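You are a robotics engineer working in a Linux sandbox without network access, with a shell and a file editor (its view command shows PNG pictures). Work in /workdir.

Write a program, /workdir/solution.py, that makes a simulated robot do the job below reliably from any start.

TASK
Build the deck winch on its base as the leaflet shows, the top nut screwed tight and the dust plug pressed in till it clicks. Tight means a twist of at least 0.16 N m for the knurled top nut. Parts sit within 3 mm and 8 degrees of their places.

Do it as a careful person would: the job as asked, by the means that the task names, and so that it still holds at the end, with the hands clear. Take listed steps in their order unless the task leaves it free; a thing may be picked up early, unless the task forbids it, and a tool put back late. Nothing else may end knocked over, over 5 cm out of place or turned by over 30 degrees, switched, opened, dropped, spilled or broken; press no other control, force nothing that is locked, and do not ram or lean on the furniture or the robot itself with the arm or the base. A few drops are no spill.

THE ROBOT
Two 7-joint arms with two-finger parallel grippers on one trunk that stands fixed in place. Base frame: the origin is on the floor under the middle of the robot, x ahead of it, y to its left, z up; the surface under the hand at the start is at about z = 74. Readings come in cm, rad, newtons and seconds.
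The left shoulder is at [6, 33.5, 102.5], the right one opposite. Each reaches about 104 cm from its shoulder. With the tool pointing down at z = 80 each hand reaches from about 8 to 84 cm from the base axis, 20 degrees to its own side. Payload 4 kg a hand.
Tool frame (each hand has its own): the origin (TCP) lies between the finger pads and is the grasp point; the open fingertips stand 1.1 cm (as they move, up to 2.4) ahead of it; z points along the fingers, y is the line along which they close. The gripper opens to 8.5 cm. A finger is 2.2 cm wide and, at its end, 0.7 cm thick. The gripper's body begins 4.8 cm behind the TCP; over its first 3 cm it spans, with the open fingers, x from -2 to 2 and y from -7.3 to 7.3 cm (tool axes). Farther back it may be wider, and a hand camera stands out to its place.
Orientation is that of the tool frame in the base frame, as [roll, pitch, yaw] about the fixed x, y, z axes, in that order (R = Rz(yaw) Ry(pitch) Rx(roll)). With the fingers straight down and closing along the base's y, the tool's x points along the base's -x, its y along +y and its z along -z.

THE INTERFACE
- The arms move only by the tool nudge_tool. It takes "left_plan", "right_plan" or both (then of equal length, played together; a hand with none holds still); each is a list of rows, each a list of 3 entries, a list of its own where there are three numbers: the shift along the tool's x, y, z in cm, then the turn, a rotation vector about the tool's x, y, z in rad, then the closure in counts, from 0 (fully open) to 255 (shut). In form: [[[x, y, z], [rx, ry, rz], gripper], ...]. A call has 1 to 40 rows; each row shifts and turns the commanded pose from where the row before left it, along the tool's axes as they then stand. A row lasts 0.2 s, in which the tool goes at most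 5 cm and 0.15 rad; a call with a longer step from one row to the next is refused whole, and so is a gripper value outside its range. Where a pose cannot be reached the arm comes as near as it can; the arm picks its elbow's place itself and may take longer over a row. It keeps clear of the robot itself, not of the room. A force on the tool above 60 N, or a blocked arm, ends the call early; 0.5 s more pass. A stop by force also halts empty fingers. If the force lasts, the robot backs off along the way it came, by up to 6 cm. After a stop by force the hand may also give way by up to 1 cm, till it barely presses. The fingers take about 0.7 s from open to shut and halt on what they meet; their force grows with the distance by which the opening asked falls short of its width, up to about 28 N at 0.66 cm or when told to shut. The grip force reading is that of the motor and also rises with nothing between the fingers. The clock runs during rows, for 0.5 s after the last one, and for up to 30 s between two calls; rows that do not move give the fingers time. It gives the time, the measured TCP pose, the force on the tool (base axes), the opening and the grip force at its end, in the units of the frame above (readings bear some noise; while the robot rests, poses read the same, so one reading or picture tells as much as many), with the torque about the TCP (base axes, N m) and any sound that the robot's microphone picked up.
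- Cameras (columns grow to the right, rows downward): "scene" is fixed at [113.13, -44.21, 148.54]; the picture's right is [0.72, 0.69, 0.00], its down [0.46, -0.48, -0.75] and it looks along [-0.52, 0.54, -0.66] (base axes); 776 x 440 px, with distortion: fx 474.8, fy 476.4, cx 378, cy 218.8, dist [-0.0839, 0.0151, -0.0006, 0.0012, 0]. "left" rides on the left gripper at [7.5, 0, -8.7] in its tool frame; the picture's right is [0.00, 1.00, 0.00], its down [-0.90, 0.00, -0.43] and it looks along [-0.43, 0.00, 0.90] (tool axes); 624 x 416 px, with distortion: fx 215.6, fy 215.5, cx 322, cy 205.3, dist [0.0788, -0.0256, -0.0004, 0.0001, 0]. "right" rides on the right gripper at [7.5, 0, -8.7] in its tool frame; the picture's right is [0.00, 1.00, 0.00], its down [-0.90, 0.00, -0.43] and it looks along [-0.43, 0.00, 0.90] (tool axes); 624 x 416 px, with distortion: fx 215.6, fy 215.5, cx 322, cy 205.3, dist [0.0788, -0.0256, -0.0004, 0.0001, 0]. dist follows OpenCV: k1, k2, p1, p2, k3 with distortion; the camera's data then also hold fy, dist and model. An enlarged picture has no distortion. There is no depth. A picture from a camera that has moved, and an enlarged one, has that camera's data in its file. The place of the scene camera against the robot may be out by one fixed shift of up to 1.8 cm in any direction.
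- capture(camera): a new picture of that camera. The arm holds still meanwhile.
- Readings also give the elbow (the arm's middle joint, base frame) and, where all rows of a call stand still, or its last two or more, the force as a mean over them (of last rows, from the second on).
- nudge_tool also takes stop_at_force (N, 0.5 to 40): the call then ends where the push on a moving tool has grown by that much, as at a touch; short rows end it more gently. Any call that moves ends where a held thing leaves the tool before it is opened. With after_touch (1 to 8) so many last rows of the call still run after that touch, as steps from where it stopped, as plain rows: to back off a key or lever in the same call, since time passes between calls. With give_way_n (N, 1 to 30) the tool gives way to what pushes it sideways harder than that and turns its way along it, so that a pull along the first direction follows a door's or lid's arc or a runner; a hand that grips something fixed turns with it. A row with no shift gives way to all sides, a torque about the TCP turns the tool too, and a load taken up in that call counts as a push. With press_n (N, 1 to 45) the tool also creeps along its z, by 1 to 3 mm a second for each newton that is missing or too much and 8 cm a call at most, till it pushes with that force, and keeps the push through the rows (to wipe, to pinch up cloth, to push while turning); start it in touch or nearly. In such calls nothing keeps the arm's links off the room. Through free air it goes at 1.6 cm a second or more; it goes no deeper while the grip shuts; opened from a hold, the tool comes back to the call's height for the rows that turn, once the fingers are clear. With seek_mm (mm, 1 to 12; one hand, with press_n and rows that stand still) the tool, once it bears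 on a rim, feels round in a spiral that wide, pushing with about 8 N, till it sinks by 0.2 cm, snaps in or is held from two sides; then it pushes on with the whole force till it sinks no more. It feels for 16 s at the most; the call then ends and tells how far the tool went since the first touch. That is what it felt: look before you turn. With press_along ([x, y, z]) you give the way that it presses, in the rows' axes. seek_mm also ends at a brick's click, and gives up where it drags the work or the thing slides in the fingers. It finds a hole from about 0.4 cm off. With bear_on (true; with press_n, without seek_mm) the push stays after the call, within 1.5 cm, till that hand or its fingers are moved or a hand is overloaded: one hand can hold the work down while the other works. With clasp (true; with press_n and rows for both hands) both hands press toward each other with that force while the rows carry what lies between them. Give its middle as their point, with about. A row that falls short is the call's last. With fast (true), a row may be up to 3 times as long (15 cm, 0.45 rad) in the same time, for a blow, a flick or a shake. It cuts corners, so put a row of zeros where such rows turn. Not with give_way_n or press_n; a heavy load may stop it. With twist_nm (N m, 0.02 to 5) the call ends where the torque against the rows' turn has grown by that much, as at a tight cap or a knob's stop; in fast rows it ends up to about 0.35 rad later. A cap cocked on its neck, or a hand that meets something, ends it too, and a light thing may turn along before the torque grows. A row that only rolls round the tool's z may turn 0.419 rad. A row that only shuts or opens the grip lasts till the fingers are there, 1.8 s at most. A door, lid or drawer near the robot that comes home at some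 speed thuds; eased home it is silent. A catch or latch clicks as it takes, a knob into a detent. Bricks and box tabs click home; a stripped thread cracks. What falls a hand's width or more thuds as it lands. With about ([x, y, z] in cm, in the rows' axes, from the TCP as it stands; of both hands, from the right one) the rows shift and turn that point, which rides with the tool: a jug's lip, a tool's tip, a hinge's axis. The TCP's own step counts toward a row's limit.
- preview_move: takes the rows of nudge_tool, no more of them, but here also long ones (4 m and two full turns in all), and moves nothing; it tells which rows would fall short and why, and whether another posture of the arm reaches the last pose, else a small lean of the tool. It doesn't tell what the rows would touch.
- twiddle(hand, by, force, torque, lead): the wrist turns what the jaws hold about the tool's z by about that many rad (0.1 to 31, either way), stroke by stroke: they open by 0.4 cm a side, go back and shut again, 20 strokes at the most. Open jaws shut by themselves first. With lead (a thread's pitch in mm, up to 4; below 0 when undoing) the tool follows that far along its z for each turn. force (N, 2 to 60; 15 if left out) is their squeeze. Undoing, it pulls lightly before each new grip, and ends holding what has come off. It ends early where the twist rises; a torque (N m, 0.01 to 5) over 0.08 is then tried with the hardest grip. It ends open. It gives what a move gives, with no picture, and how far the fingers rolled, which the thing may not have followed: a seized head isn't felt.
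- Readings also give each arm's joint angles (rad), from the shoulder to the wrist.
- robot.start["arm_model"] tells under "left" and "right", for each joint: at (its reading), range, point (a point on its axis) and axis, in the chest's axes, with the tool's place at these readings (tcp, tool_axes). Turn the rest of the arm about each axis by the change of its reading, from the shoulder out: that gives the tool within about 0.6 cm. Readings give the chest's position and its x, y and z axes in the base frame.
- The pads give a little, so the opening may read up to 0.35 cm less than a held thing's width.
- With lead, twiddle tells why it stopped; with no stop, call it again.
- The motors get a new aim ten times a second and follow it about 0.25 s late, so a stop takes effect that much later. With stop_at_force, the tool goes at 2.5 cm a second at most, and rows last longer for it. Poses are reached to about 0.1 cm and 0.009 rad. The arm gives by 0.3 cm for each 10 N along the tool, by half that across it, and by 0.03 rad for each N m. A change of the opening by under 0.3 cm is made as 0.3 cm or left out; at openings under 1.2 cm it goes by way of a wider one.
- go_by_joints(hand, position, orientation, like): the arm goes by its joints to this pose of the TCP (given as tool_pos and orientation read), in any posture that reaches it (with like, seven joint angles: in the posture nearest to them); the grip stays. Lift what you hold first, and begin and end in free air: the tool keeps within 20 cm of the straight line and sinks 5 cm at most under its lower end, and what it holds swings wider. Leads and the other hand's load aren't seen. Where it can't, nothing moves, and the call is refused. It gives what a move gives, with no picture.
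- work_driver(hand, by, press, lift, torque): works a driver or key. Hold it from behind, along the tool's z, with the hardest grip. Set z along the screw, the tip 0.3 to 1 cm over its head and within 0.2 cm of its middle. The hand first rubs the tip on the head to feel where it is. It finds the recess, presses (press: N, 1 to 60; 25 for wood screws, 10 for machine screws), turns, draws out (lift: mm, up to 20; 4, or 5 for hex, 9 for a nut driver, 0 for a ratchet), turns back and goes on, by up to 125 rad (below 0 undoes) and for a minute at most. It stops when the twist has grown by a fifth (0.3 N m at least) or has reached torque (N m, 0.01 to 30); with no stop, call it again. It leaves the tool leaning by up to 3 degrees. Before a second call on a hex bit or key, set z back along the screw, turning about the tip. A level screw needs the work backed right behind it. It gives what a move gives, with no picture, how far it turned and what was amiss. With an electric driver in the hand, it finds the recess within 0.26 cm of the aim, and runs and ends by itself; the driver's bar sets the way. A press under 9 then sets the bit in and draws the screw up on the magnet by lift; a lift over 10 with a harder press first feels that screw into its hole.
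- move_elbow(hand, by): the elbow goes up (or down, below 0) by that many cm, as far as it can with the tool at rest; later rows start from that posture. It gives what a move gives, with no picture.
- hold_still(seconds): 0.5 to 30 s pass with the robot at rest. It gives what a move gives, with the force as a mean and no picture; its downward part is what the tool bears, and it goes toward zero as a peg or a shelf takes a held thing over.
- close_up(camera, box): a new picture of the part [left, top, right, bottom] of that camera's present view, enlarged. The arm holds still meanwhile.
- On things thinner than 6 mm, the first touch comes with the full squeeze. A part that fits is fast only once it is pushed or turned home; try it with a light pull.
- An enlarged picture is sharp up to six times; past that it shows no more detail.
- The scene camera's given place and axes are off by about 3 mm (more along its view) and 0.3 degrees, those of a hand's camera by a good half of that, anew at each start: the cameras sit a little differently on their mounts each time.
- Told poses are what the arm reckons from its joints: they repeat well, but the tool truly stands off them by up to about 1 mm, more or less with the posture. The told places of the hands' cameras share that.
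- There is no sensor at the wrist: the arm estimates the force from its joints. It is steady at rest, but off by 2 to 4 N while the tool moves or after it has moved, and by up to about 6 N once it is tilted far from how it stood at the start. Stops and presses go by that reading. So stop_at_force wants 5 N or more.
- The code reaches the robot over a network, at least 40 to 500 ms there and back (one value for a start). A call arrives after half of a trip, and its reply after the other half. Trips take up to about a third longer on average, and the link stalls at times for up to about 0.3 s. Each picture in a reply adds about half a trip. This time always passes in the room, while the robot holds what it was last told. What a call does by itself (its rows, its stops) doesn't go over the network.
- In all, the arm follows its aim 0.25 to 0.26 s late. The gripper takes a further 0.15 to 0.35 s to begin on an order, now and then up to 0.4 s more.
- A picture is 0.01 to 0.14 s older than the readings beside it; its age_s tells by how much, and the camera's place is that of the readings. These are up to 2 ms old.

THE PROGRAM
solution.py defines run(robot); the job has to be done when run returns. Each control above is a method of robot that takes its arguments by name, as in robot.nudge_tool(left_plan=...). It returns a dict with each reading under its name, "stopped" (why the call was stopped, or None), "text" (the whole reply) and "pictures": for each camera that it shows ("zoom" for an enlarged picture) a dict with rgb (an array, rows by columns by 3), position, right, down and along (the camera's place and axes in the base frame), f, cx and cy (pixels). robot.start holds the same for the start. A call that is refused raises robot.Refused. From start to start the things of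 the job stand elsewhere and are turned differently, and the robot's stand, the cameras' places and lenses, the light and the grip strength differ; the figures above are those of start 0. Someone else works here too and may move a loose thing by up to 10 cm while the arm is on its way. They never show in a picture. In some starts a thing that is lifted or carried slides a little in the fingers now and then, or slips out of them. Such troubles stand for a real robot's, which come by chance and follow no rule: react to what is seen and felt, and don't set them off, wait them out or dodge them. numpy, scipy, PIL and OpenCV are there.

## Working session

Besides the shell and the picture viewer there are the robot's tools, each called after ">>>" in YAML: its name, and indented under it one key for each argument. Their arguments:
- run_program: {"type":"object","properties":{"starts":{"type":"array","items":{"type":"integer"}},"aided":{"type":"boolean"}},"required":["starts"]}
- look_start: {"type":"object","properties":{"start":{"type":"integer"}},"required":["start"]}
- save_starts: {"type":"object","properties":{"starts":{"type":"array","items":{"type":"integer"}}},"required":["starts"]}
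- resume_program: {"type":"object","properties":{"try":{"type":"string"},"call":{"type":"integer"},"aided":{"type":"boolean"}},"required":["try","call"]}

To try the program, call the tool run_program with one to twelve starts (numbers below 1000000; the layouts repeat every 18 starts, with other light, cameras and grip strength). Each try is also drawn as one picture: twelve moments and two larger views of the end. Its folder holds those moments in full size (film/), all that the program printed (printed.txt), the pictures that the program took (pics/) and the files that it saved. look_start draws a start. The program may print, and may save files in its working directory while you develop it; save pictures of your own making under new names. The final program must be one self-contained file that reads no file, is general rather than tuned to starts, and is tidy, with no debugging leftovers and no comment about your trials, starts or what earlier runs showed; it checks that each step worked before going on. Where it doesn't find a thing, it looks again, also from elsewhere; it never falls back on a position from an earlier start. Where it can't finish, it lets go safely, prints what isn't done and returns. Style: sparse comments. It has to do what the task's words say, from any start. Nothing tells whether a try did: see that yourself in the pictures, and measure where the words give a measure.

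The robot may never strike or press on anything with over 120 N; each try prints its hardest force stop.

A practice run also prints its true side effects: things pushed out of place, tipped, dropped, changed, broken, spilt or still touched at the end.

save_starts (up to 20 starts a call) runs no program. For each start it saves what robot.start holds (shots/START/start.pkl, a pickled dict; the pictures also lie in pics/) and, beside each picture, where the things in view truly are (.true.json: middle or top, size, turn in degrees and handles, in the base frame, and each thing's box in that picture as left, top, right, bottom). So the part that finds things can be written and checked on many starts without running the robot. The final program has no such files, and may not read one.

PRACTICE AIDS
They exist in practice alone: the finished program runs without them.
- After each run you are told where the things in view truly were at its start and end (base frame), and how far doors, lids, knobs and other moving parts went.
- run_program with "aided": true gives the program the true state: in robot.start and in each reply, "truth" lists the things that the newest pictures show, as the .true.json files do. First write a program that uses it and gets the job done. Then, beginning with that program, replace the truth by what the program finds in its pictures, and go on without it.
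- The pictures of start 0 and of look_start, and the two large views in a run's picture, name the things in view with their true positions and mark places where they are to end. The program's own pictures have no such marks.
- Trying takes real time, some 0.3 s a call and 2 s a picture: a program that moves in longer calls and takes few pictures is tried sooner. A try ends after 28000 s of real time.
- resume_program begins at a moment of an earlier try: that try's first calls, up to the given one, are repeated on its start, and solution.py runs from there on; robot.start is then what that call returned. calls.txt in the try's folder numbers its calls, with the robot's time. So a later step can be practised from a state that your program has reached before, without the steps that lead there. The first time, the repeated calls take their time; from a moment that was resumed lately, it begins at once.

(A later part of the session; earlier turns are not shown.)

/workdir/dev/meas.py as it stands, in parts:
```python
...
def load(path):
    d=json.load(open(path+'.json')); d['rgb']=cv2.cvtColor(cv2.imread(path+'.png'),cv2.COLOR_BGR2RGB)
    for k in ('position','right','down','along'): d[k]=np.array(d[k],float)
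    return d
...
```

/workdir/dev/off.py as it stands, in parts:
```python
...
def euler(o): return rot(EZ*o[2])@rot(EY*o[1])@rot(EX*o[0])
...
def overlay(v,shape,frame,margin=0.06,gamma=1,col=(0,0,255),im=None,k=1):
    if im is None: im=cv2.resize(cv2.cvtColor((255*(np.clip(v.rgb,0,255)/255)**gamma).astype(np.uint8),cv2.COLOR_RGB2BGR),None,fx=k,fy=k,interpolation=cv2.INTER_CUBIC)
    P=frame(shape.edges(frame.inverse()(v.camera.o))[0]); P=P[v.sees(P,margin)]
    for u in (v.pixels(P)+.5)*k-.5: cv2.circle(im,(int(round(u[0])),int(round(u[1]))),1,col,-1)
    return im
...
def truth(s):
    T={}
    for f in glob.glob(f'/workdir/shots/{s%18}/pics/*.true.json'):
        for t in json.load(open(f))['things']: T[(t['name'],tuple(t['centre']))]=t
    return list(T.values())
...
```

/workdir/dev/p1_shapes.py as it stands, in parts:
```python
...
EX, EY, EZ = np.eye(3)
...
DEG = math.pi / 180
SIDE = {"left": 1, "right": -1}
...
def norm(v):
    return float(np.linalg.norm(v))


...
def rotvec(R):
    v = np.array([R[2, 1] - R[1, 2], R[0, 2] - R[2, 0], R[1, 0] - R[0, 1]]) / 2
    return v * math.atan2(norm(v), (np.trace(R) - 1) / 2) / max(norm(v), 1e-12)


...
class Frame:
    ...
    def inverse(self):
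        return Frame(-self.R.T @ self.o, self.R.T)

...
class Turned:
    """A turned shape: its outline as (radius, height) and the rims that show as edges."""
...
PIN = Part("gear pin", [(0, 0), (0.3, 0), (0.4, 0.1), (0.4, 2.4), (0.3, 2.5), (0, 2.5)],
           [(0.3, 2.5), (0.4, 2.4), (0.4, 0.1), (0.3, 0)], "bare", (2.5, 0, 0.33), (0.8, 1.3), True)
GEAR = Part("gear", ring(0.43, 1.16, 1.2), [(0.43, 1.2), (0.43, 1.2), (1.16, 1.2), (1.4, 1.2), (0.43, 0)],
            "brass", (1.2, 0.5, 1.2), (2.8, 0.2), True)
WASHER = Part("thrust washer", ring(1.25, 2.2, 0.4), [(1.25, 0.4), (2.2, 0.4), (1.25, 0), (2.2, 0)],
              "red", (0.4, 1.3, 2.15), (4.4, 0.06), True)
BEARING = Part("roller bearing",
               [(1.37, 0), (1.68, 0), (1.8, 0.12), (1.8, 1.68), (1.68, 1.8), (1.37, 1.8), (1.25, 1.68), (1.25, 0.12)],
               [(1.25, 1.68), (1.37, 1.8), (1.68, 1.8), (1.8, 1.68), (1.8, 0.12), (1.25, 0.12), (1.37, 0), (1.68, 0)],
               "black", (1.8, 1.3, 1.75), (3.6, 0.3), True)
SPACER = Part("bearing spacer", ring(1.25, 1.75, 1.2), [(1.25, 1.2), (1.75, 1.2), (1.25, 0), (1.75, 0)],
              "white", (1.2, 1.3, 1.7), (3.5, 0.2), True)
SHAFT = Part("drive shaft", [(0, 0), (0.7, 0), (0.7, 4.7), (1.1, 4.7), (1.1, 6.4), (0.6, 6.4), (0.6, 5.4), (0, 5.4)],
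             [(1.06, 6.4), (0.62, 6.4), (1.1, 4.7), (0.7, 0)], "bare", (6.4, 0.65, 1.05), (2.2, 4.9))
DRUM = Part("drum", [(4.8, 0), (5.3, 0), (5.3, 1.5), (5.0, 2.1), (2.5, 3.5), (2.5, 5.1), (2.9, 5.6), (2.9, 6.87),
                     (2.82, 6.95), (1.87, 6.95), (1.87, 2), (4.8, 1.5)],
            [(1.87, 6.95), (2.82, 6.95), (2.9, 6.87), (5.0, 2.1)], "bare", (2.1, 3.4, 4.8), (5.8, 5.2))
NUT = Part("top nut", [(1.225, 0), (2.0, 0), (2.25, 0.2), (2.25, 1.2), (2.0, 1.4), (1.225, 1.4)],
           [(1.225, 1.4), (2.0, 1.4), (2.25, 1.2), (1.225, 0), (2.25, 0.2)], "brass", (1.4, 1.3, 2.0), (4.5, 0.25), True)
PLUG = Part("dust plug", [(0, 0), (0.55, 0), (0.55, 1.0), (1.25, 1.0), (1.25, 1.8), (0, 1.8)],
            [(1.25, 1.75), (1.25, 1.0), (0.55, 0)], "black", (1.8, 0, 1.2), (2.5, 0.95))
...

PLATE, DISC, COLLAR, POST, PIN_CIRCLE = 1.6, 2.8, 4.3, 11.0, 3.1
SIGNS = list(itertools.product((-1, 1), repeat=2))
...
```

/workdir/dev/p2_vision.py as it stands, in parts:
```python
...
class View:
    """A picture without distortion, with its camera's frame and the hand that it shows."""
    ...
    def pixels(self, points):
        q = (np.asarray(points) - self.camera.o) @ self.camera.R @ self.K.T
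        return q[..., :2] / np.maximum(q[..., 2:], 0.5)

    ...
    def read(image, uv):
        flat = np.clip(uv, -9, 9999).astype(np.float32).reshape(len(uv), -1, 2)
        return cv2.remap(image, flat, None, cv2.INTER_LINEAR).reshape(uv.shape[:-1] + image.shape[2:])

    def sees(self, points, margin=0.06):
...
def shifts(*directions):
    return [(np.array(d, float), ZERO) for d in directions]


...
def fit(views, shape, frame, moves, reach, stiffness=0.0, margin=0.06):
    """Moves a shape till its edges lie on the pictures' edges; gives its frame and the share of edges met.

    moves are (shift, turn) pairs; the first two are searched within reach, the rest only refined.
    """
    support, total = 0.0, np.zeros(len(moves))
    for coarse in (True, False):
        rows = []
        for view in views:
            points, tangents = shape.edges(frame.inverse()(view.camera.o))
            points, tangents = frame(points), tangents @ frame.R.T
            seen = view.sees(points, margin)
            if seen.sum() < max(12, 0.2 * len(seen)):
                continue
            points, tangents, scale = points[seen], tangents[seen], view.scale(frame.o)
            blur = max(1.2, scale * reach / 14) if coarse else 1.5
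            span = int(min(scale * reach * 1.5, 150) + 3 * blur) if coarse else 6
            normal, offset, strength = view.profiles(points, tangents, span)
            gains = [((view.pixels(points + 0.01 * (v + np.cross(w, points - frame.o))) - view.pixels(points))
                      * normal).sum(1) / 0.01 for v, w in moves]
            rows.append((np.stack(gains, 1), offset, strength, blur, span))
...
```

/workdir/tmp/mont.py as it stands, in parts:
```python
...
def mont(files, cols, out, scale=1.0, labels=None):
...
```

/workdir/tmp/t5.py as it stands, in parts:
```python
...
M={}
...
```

```bash
cd /workdir && python3 - <<'EOF'
s=open('dev/p1_shapes.py').read()
s=s.replace("1.6, 2.8, 4.3, 11.0, 3.1","1.5, 2.7, 4.3, 10.8, 3.1")
s=s.replace("(0.7, 4.7), (1.1, 4.7), (1.1, 6.4)","(0.7, 5.0), (1.1, 5.0), (1.1, 6.4)").replace("(1.1, 4.7), (0.7, 0)]","(1.1, 5.0), (0.7, 0)]")
open('dev/p1_shapes.py','w').write(s)
s=open('dev/p2_vision.py').read()
s=s.replace("            points, tangents = frame(points), tangents @ frame.R.T\n","            points, tangents = frame(points), tangents @ frame.R.T\n")
s=s.replace("seen = view.sees(points, margin)\n","seen = view.sees(points, margin) if len(points) else np.zeros(0, bool)\n")
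open('dev/p2_vision.py','w').write(s)
EOF
cat > tmp/t7.py <<'EOF'
__name__='x'
exec(open('/workdir/tmp/t5.py').read())
NAMES={'gear pin':PIN,'winch gear':GEAR,'roller bearing':BEARING,'thrust washer':WASHER,'bearing spacer':SPACER,'winch drum':DRUM,'drive shaft':SHAFT,'knurled top nut':NUT,'dust plug':PLUG}
TT=[(NAMES[t['name']],np.array([*t['centre'][:2],t['foot_top_z'][0]])) for t in truth(0) if t['name'] in NAMES]+[(BEARING,np.array([49.2,20.1,74])),(DRUM,np.array([60,45.4,74]))]
def inhand(run):
    log=pickle.load(open(run+'/log.pkl','rb')); files=[f for f in sorted(glob.glob(run+'/pics/*.png')) if '/000_' not in f]; last=None; held={}
    n=sum(1 for a in log if a[3]); files=files[-n:]
    for n,k,r,p in log:
        if 'left_tool_pos' in r: last=r
        for h in SIDE:
            if len(k.get(h+'_plan',[]))==1:
                held.pop(h,None)
                if k[h+'_plan'][0][2]==255:
                    tool=Frame(last[h+'_tool_pos'],euler(last[h+'_orientation'])); tip=tool([0,0,1.8])
                    part,o=min(TT,key=lambda a:norm(a[1][:2]-tip[:2])); f=tool.inverse()@Frame(o); f.o[1]=0; held[h]=part,f
        if p:
            h=k['camera']; f=files.pop(0)
            if h in held and last[h+'_grip_width']>.3:
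                tool=Frame(last[h+'_tool_pos'],euler(last[h+'_orientation'])); v=View(load(f[:-4]),tool@M[h],tool,last[h+'_grip_width']); v.f=f; yield v,*held[h]
IH=[a for run in ('009','010','012','013','014','015','017') for a in inhand(f'/workdir/runs/{run}_start0')]
if len(sys.argv)>1:
  ims={}
  for v,part,f in sorted(IH,key=lambda a:a[1].name):
    w=v.tool@f; y=v.tool.R[:,1]; x=np.cross(y,-EZ); A=np.stack([x,y,EZ]); g=w([0,0,part.height/2])
    a,sa=fit([v],part,w,shifts(x,y),0.3,margin=-.02); b,sb=fit([v],part,w,shifts(x,y,EZ),0.3,margin=-.02)
    c,sc=fit([v],part,w,shifts(x,y,EZ)+[(np.cross(y*.2,w.o-g),y*.2)],0.3,margin=-.02)
    print(v.f[14:17],v.f[-12:-9],part.name[-7:].ljust(7),(A@(a.o-w.o))[:2].round(2),round(sa,2),(A@(b.o-w.o)).round(2),round(sb,2),(A@(c.o-w.o)).round(2),round(rotvec(c.R@w.R.T)@y/DEG,1),round(sc,2))
    if part.name not in ims:
        im=overlay(v,part,b,margin=-.02,gamma=.7,k=2 if part is not DRUM else 1.2); u=((v.pixels(g)+.5)*(2 if part is not DRUM else 1.2)).astype(int); im=cv2.copyMakeBorder(im,300,300,300,300,0); ims[part.name]=im[u[1]+50:u[1]+550,u[0]+50:u[0]+550]
  mont(list(ims.values()),3,'tmp/a.png')
EOF
python3 tmp/t7.py 1
```

```text
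013 150  spacer [0.07 0.01] 0.59 [ 0.06  0.01 -0.06] 0.63 [ 0.04  0.01 -0.08] -1.3 0.67
013 155  spacer [0.07 0.01] 0.68 [ 0.06  0.01 -0.05] 0.71 [ 0.05  0.01 -0.05] -1.3 0.73
014 210 e shaft [0.02 0.02] 0.54 [-0.02  0.01 -0.09] 0.57 [-0.01  0.01 -0.09] 0.1 0.56
014 216 e shaft [0.02 0.01] 0.56 [-0.01  0.01 -0.08] 0.59 [-0.    0.01 -0.09] 0.2 0.59
014 228 drum    [ 0.04 -0.01] 0.61 [ 0.01 -0.01 -0.03] 0.62 [ 0.07 -0.01 -0.02] 0.5 0.65
015 238 drum    [-0.29  0.02] 0.53 [-0.28  0.02  0.01] 0.53 [-0.23  0.02  0.01] 0.5 0.55
015 240 drum    [-0.29  0.02] 0.54 [-0.28  0.02  0.01] 0.54 [-0.23  0.02  0.01] 0.4 0.57
015 245 drum    [-0.29  0.02] 0.55 [-0.28  0.02  0.02] 0.57 [-0.24  0.02  0.01] 0.4 0.58
017 303 st plug [0.   0.01] 0.51 [-0.11  0.01 -0.18] 0.74 [-0.11  0.01 -0.18] -0.0 0.74
017 315 st plug [0.02 0.02] 0.47 [-0.1   0.01 -0.19] 0.68 [-0.11  0.01 -0.19] -0.1 0.68
009 035 gear    [-0.02  0.01] 0.42 [0.03 0.01 0.05] 0.43 [0.03 0.01 0.05] 0.0 0.43
009 042 gear    [-0.03  0.01] 0.36 [0.03 0.01 0.06] 0.38 [0.04 0.01 0.06] 0.1 0.38
012 079 gear    [0.01 0.  ] 0.37 [-0.06  0.   -0.06] 0.37 [-0.09  0.   -0.08] -0.2 0.37
012 085 gear    [0.01 0.  ] 0.36 [ 0.    0.   -0.01] 0.36 [-0.02  0.   -0.02] -0.1 0.36
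013 083 gear    [-0.02  0.  ] 0.39 [-0.07  0.   -0.05] 0.39 [-0.11  0.   -0.07] -0.1 0.39
013 089 gear    [-0.02  0.  ] 0.36 [-0.01  0.    0.01] 0.36 [0.   0.   0.02] 0.1 0.36
009 014 ear pin [ 0.   -0.01] 0.46 [ 0.12 -0.01  0.12] 0.49 [ 0.09 -0.01  0.08] 0.4 0.49
009 020 ear pin [0.   0.02] 0.51 [0.14 0.02 0.13] 0.55 [0.12 0.02 0.09] 0.4 0.55
010 062 ear pin [0.02 0.  ] 0.62 [0.05 0.   0.03] 0.63 [0.04 0.   0.02] 0.0 0.62
010 068 ear pin [ 0.02 -0.  ] 0.64 [ 0.07 -0.    0.05] 0.64 [ 0.08 -0.    0.06] -0.1 0.64
012 058 ear pin [-0.02  0.02] 0.62 [0.04 0.02 0.06] 0.61 [0.03 0.02 0.04] 0.2 0.61
013 059 ear pin [-0.02  0.02] 0.58 [0.07 0.02 0.09] 0.6 [0.08 0.02 0.1 ] -0.2 0.6
013 061 ear pin [-0.02  0.01] 0.57 [0.06 0.01 0.09] 0.6 [0.07 0.01 0.09] -0.0 0.6
013 064 ear pin [-0.01  0.02] 0.52 [0.05 0.02 0.06] 0.53 [0.02 0.02 0.02] 0.4 0.55
013 069 ear pin [-0.01  0.01] 0.43 [0.14 0.01 0.14] 0.48 [0.04 0.01 0.01] 1.1 0.48
010 128 bearing [-0.03  0.  ] 0.45 [-0.03  0.   -0.  ] 0.45 [0.02 0.   0.05] 1.2 0.52
010 134 bearing [-0.03  0.01] 0.46 [-0.02  0.01  0.01] 0.46 [0.04 0.   0.06] 1.3 0.51
014 173 bearing [-0.02  0.01] 0.46 [-0.01  0.01  0.01] 0.46 [0.04 0.01 0.06] 1.1 0.52
014 179 bearing [-0.02  0.01] 0.45 [0.02 0.01 0.05] 0.47 [0.07 0.   0.09] 1.2 0.52
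014 192 bearing [0.06 0.  ] 0.57 [ 0.06 -0.    0.05] 0.59 [ 0.06 -0.    0.05] -0.0 0.59
014 198 bearing [0.07 0.  ] 0.53 [0.07 0.   0.03] 0.53 [0.07 0.   0.03] 0.4 0.53
010 106  washer [0.01 0.01] 0.47 [-0.04  0.01 -0.07] 0.5 [-0.07  0.01 -0.11] -0.8 0.51
010 112  washer [0.01 0.01] 0.47 [-0.04  0.01 -0.08] 0.49 [-0.09  0.01 -0.14] -1.1 0.52
012 102  washer [0.01 0.01] 0.5 [-0.01  0.   -0.04] 0.5 [-0.07  0.   -0.11] -1.1 0.52
013 106  washer [0.04 0.01] 0.61 [ 0.04  0.01 -0.01] 0.62 [ 0.02  0.01 -0.06] -1.9 0.64
013 112  washer [0.04 0.01] 0.65 [ 0.03  0.01 -0.01] 0.65 [ 0.03  0.01 -0.04] -1.1 0.66
015 259 top nut [ 0.06 -0.  ] 0.5 [ 0.08 -0.    0.02] 0.51 [ 0.06 -0.    0.02] -0.2 0.51
015 264 top nut [ 0.06 -0.  ] 0.46 [ 0.08 -0.01  0.02] 0.47 [ 0.04 -0.   -0.01] -0.5 0.46
015 267 top nut [ 0.08 -0.01] 0.45 [ 0.08 -0.01 -0.  ] 0.45 [ 0.13 -0.01  0.01] 1.5 0.48
```

View /workdir/tmp/a.png

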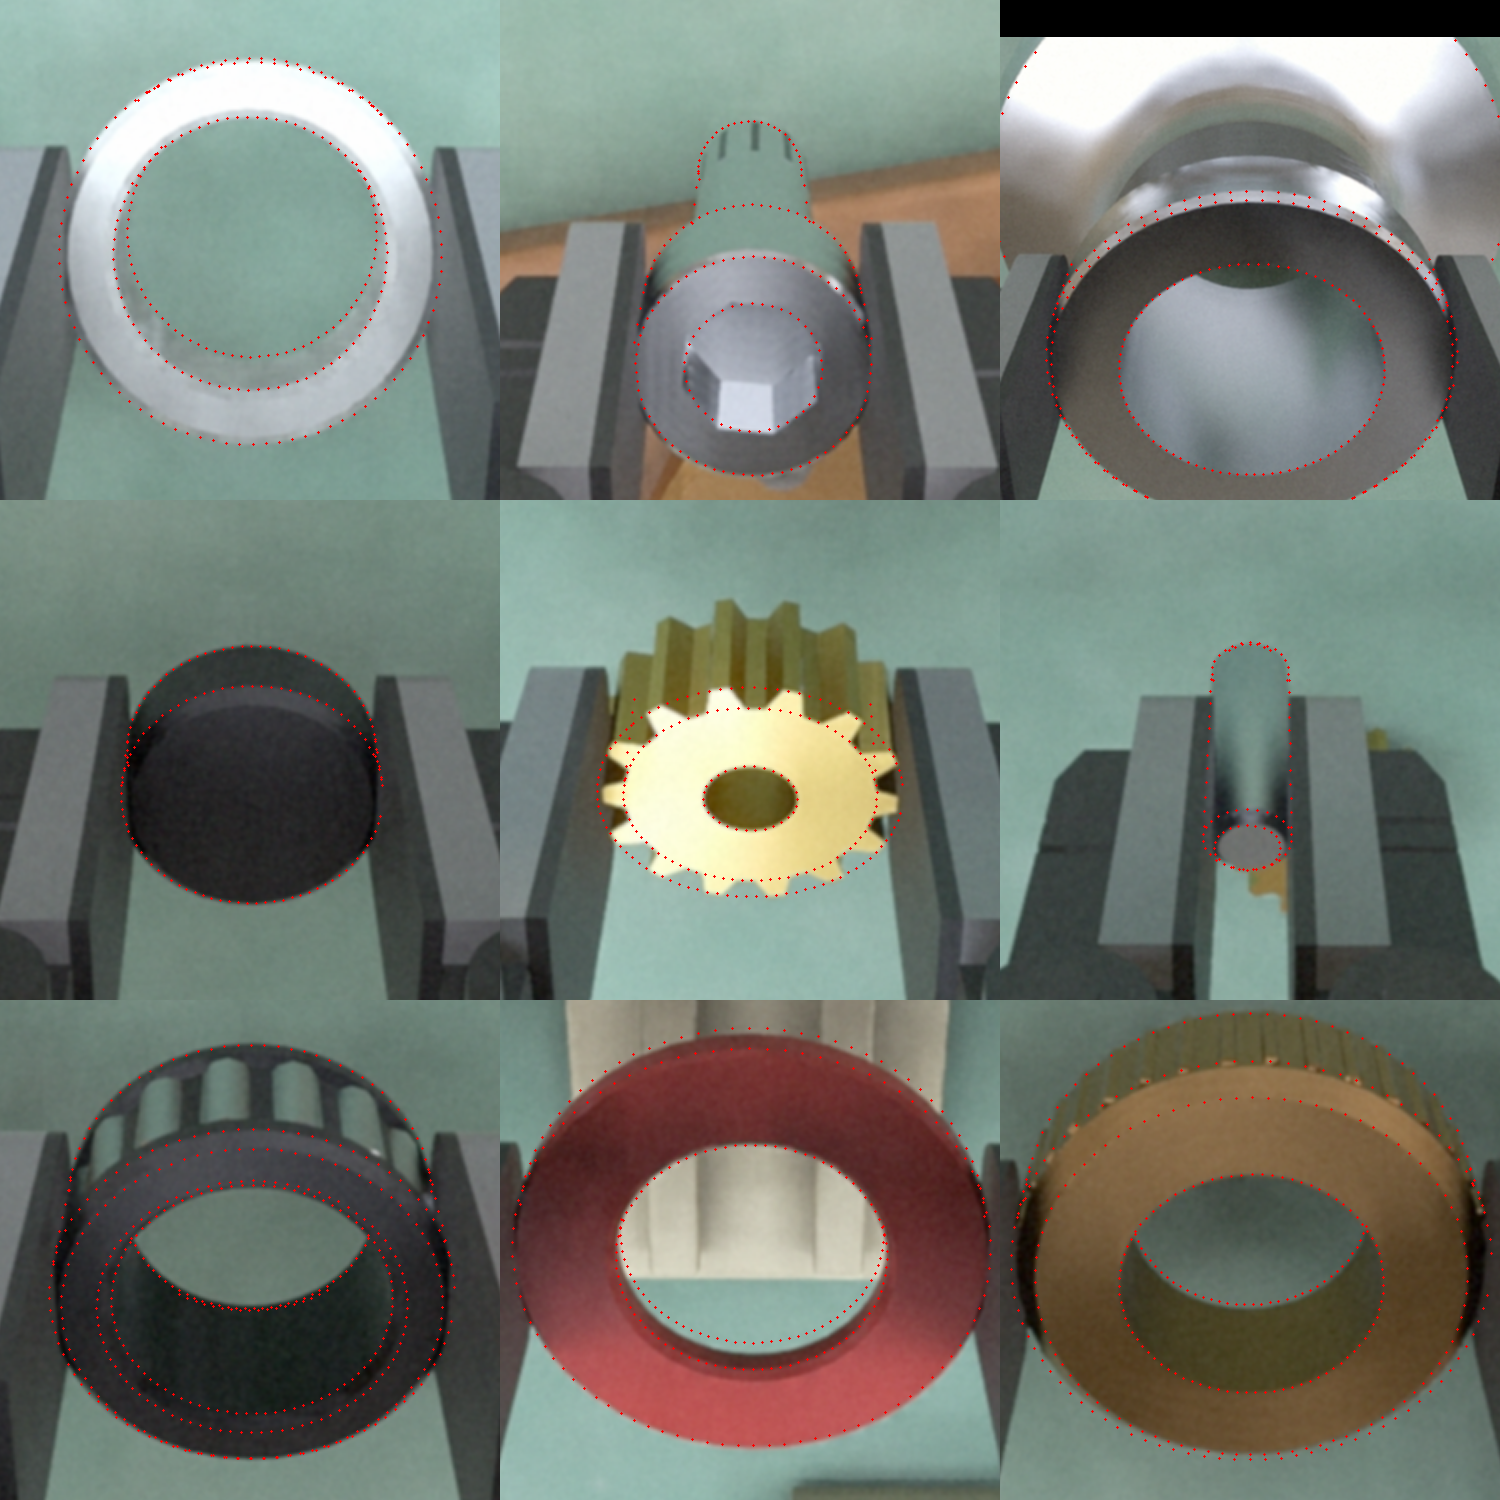

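```bash
cd /workdir && cat > tmp/t8.py <<'EOF'
import sys; sys.argv=sys.argv[:1]
exec(open('/workdir/tmp/t7.py').read())
def chamf(b,r,h,c,ci): return [(b+ci,0),(r-c,0),(r,c),(r,h-c),(r-c,h),(b+ci,h),(b,h-ci),(b,ci)]
def test(part,label,outline,rims=None):
    t=Turned(outline,rims or outline); res=[]
    for v,p,f in IH:
        if p is part:
            w=v.tool@f; y=v.tool.R[:,1]; x=np.cross(y,-EZ); A=np.stack([x,y,EZ]); g=w([0,0,part.height/2])
            c,sc=fit([v],t,w,shifts(x,y,EZ)+[(np.cross(y*.2,w.o-g),y*.2)],0.3,margin=-.02)
            res.append([*(A@(c.o-w.o)),rotvec(c.R@w.R.T)@y/DEG,sc])
    print(part.name,label,np.mean(res,0).round(2),np.std(res,0).round(2))
for c,ci in((.05,.05),(.08,.08),(.1,.1),(.12,.12)): test(WASHER,(c,ci),chamf(1.25,2.2,.4,c,ci)); test(SPACER,(c,ci),chamf(1.25,1.75,1.2,c,ci))
for b in (1.24,1.26,1.28): test(WASHER,b,chamf(b,2.2,.4,.08,.08));test(SPACER,b,chamf(b,1.75,1.2,.1,.1)); test(BEARING,b,chamf(b,1.8,1.8,.12,.12))
for z0 in (.9,1.0):
  for c in (.12,.15,.2):
    o=[(0,0),(.55,0),(.55,z0),(1.25,z0),(1.25,1.8-c),(1.25-c,1.8),(0,1.8)]; test(PLUG,(z0,c),o,o[3:6])
for c in (.06,.1):
  for r in (1.08,1.1):
    o=[(0,0),(.7-c,0),(.7,c),(.7,5),(r,5),(r,6.4-c),(r-c,6.4),(.6,6.4),(.6,5.4),(0,5.4)]; test(SHAFT,(c,r),o,o[1:3]+o[4:8])
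for r,f in ((2.2,2.0),(2.22,2.0),(2.25,2.0)):
    o=[(1.225,0),(f,0),(r,.2),(r,1.2),(f,1.4),(1.225,1.4)]; test(NUT,(r,f),o)
for c in (.08,.1,.12): o=[(0,0),(.4-c,0),(.4,c),(.4,2.5-c),(.4-c,2.5),(0,2.5)]; test(PIN,c,o,o[1:5])
EOF
python3 tmp/t8.py | sort -s -k1,2
```

```text
bearing spacer (0.05, 0.05) [ 0.05  0.01 -0.03 -1.2   0.53] [0.01 0.   0.03 0.25 0.04]
bearing spacer (0.08, 0.08) [ 0.06  0.01 -0.02  0.17  0.69] [0.   0.   0.01 0.22 0.03]
bearing spacer (0.1, 0.1) [0.07 0.01 0.02 0.84 0.65] [0.   0.   0.   0.29 0.03]
bearing spacer (0.12, 0.12) [0.08 0.01 0.09 1.46 0.54] [0.   0.   0.01 0.43 0.03]
bearing spacer 1.24 [0.07 0.01 0.05 0.31 0.68] [0.   0.   0.   0.22 0.03]
bearing spacer 1.26 [ 0.07  0.01 -0.01  1.44  0.58] [0.   0.   0.   0.36 0.03]
bearing spacer 1.28 [ 0.06  0.01 -0.07 -0.86  0.45] [0.01 0.   0.06 0.15 0.04]
drive shaft (0.06, 1.08) [ 0.07  0.01  0.2  -0.37  0.55] [0.01 0.   0.01 0.15 0.01]
drive shaft (0.06, 1.1) [ 0.02  0.01  0.02 -0.08  0.55] [0.01 0.   0.01 0.09 0.02]
drive shaft (0.1, 1.08) [0.08 0.02 0.15 0.04 0.46] [0.01 0.   0.01 0.05 0.01]
drive shaft (0.1, 1.1) [0.05 0.02 0.06 0.24 0.46] [0.02 0.01 0.06 0.01 0.01]
dust plug (0.9, 0.12) [-0.11  0.01 -0.11 -0.15  0.67] [0.01 0.   0.   0.03 0.02]
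dust plug (0.9, 0.15) [-0.1   0.01 -0.05 -0.87  0.55] [0.01 0.   0.   0.01 0.03]
dust plug (0.9, 0.2) [-0.02  0.    0.07  0.6   0.46] [0.02 0.   0.03 0.21 0.02]
dust plug (1.0, 0.12) [0.01 0.   0.01 0.96 0.6 ] [0.02 0.   0.03 0.23 0.01]
dust plug (1.0, 0.15) [0.09 0.   0.15 0.55 0.53] [0.01 0.   0.01 0.06 0.02]
dust plug (1.0, 0.2) [ 0.14 -0.    0.24  2.07  0.38] [0.14 0.   0.16 1.26 0.02]
gear pin 0.08 [-0.15  0.01 -0.19  1.5   0.58] [0.07 0.01 0.09 1.04 0.04]
gear pin 0.1 [0.06 0.01 0.06 0.25 0.57] [0.03 0.01 0.03 0.38 0.05]
gear pin 0.12 [ 0.2   0.    0.21 -0.03  0.52] [0.07 0.02 0.09 0.86 0.04]
roller bearing 1.24 [0.04 0.   0.06 0.66 0.54] [0.02 0.   0.02 0.3  0.03]
roller bearing 1.26 [0.05 0.   0.04 1.1  0.5 ] [0.02 0.   0.03 0.76 0.02]
roller bearing 1.28 [ 0.08  0.01 -0.03  2.41  0.45] [0.02 0.01 0.16 0.18 0.03]
thrust washer (0.05, 0.05) [-0.    0.01  0.03 -1.04  0.6 ] [0.03 0.   0.01 0.71 0.01]
thrust washer (0.08, 0.08) [ 0.02  0.01  0.06 -0.09  0.6 ] [0.02 0.   0.01 0.17 0.01]
thrust washer (0.1, 0.1) [-0.    0.01  0.03 -0.3   0.51] [0.03 0.   0.02 0.64 0.03]
thrust washer (0.12, 0.12) [-0.    0.01  0.02 -0.07  0.43] [0.03 0.   0.03 1.65 0.04]
thrust washer 1.24 [ 0.03  0.01  0.1  -0.23  0.62] [0.01 0.01 0.01 0.3  0.01]
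thrust washer 1.26 [ 0.    0.01  0.03 -0.05  0.54] [0.03 0.   0.01 0.21 0.02]
thrust washer 1.28 [-0.02  0.   -0.04 -0.32  0.44] [0.04 0.01 0.03 2.16 0.02]
top nut (2.2, 2.0) [ 0.11 -0.    0.03  0.7   0.57] [0.02 0.   0.01 0.27 0.02]
top nut (2.22, 2.0) [ 0.08 -0.   -0.    0.5   0.53] [0.07 0.   0.05 1.05 0.02]
top nut (2.25, 2.0) [ 0.08 -0.    0.01  0.25  0.48] [0.04 0.   0.01 0.92 0.02]
```

```bash
cd /workdir && ls -la . dev tmp runs
```

```text
.:
total 48
drwxr-xr-x  8 agent agent 4096 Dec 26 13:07 .
drwxr-xr-x 22 root  root  4096 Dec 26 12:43 ..
drwxr-xr-x  2 agent agent 4096 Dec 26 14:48 dev
drwxr-xr-x  2 agent agent 4096 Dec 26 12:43 pics
drwxr-xr-x 36 agent agent 4096 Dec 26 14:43 runs
drwxr-xr-x 20 agent agent 4096 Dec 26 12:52 shots
-rw-r--r--  1 agent agent 4253 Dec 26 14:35 solution.py
drwxr-xr-x  3 agent agent 4096 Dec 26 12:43 start0
drwxr-xr-x  2 agent agent 4096 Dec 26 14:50 tmp

dev:
total 56
drwxr-xr-x 2 agent agent 4096 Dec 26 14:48 .
drwxr-xr-x 8 agent agent 4096 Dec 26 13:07 ..
-rw-r--r-- 1 agent agent 1042 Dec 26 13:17 collect.py
-rw-r--r-- 1 agent agent 2912 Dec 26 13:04 meas.py
-rw-r--r-- 1 agent agent 2378 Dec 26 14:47 off.py
-rw-r--r-- 1 agent agent 9089 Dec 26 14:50 p1_shapes.py
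-rw-r--r-- 1 agent agent 7842 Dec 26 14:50 p2_vision.py
-rw-r--r-- 1 agent agent 5233 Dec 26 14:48 p3_survey.py
-rw-r--r-- 1 agent agent 3211 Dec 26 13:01 x_base.py
-rw-r--r-- 1 agent agent 3631 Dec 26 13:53 x_phys.py

runs:
total 144
drwxr-xr-x 36 agent agent 4096 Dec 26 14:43 .
drwxr-xr-x  8 agent agent 4096 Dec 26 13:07 ..
drwxr-xr-x  4 agent agent 4096 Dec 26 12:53 002_start0
drwxr-xr-x  4 agent agent 4096 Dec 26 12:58 003_start0
drwxr-xr-x  4 agent agent 4096 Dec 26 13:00 004_start0
drwxr-xr-x  4 agent agent 4096 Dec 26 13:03 005_start0
drwxr-xr-x  4 agent agent 4096 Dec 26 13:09 006_start0
drwxr-xr-x  4 agent agent 4096 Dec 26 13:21 007_start0
drwxr-xr-x  4 agent agent 4096 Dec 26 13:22 007_start1
drwxr-xr-x  4 agent agent 4096 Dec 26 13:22 007_start2
drwxr-xr-x  4 agent agent 4096 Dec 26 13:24 008_start0
drwxr-xr-x  4 agent agent 4096 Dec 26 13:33 009_start0
drwxr-xr-x  4 agent agent 4096 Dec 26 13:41 010_start0
drwxr-xr-x  3 agent agent 4096 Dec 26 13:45 011_start0
drwxr-xr-x  4 agent agent 4096 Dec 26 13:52 012_start0
drwxr-xr-x  4 agent agent 4096 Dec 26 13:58 013_start0
drwxr-xr-x  4 agent agent 4096 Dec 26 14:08 014_start0
drwxr-xr-x  4 agent agent 4096 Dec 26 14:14 015_start0
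drwxr-xr-x  4 agent agent 4096 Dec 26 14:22 016_start0
drwxr-xr-x  4 agent agent 4096 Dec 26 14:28 017_start0
drwxr-xr-x  4 agent agent 4096 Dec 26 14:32 018_start0
drwxr-xr-x  4 agent agent 4096 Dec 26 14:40 019_start21
drwxr-xr-x  4 agent agent 4096 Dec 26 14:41 019_start22
drwxr-xr-x  4 agent agent 4096 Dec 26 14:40 019_start23
drwxr-xr-x  4 agent agent 4096 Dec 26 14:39 019_start24
drwxr-xr-x  4 agent agent 4096 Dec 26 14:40 019_start25
drwxr-xr-x  4 agent agent 4096 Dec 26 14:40 019_start26
drwxr-xr-x  4 agent agent 4096 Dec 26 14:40 019_start27
drwxr-xr-x  4 agent agent 4096 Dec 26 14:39 019_start28
drwxr-xr-x  4 agent agent 4096 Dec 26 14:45 020_start29
drwxr-xr-x  4 agent agent 4096 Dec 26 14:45 020_start30
drwxr-xr-x  4 agent agent 4096 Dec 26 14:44 020_start31
drwxr-xr-x  4 agent agent 4096 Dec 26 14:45 020_start32
drwxr-xr-x  4 agent agent 4096 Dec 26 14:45 020_start33
drwxr-xr-x  4 agent agent 4096 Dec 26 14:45 020_start34
drwxr-xr-x  4 agent agent 4096 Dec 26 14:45 020_start35

tmp:
total 13172
drwxr-xr-x 2 agent agent    4096 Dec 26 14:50 .
drwxr-xr-x 8 agent agent    4096 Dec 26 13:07 ..
-rw-r--r-- 1 agent agent 2138504 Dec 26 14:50 a.png
-rw-r--r-- 1 agent agent 2049368 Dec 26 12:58 b.png
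-rw-r--r-- 1 agent agent    1822 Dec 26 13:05 ba.py
-rw-r--r-- 1 agent agent    1060 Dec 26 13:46 body.py
-rw-r--r-- 1 agent agent    5990 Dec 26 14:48 fixed.pkl
-rw-r--r-- 1 agent agent     949 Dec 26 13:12 hand.py
-rw-r--r-- 1 agent agent    1629 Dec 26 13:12 ik.py
-rw-r--r-- 1 agent agent 3008728 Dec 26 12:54 m0.png
-rw-r--r-- 1 agent agent 3061151 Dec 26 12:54 m1.png
-rw-r--r-- 1 agent agent 3130747 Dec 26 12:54 m2.png
-rw-r--r-- 1 agent agent     781 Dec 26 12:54 mont.py
-rw-r--r-- 1 agent agent    1045 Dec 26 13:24 noise.py
-rw-r--r-- 1 agent agent    1093 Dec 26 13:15 pad.py
-rw-r--r-- 1 agent agent     240 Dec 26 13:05 q0.npy
-rw-r--r-- 1 agent agent    2936 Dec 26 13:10 rad.py
-rw-r--r-- 1 agent agent     664 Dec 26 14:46 t1.py
-rw-r--r-- 1 agent agent     582 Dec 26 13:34 t2.py
-rw-r--r-- 1 agent agent     377 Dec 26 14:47 t3.py
-rw-r--r-- 1 agent agent     910 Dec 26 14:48 t4.py
-rw-r--r-- 1 agent agent    1271 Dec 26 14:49 t5.py
-rw-r--r-- 1 agent agent    1102 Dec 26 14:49 t6.py
-rw-r--r-- 1 agent agent    2344 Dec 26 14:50 t7.py
-rw-r--r-- 1 agent agent    1468 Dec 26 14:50 t8.py
```

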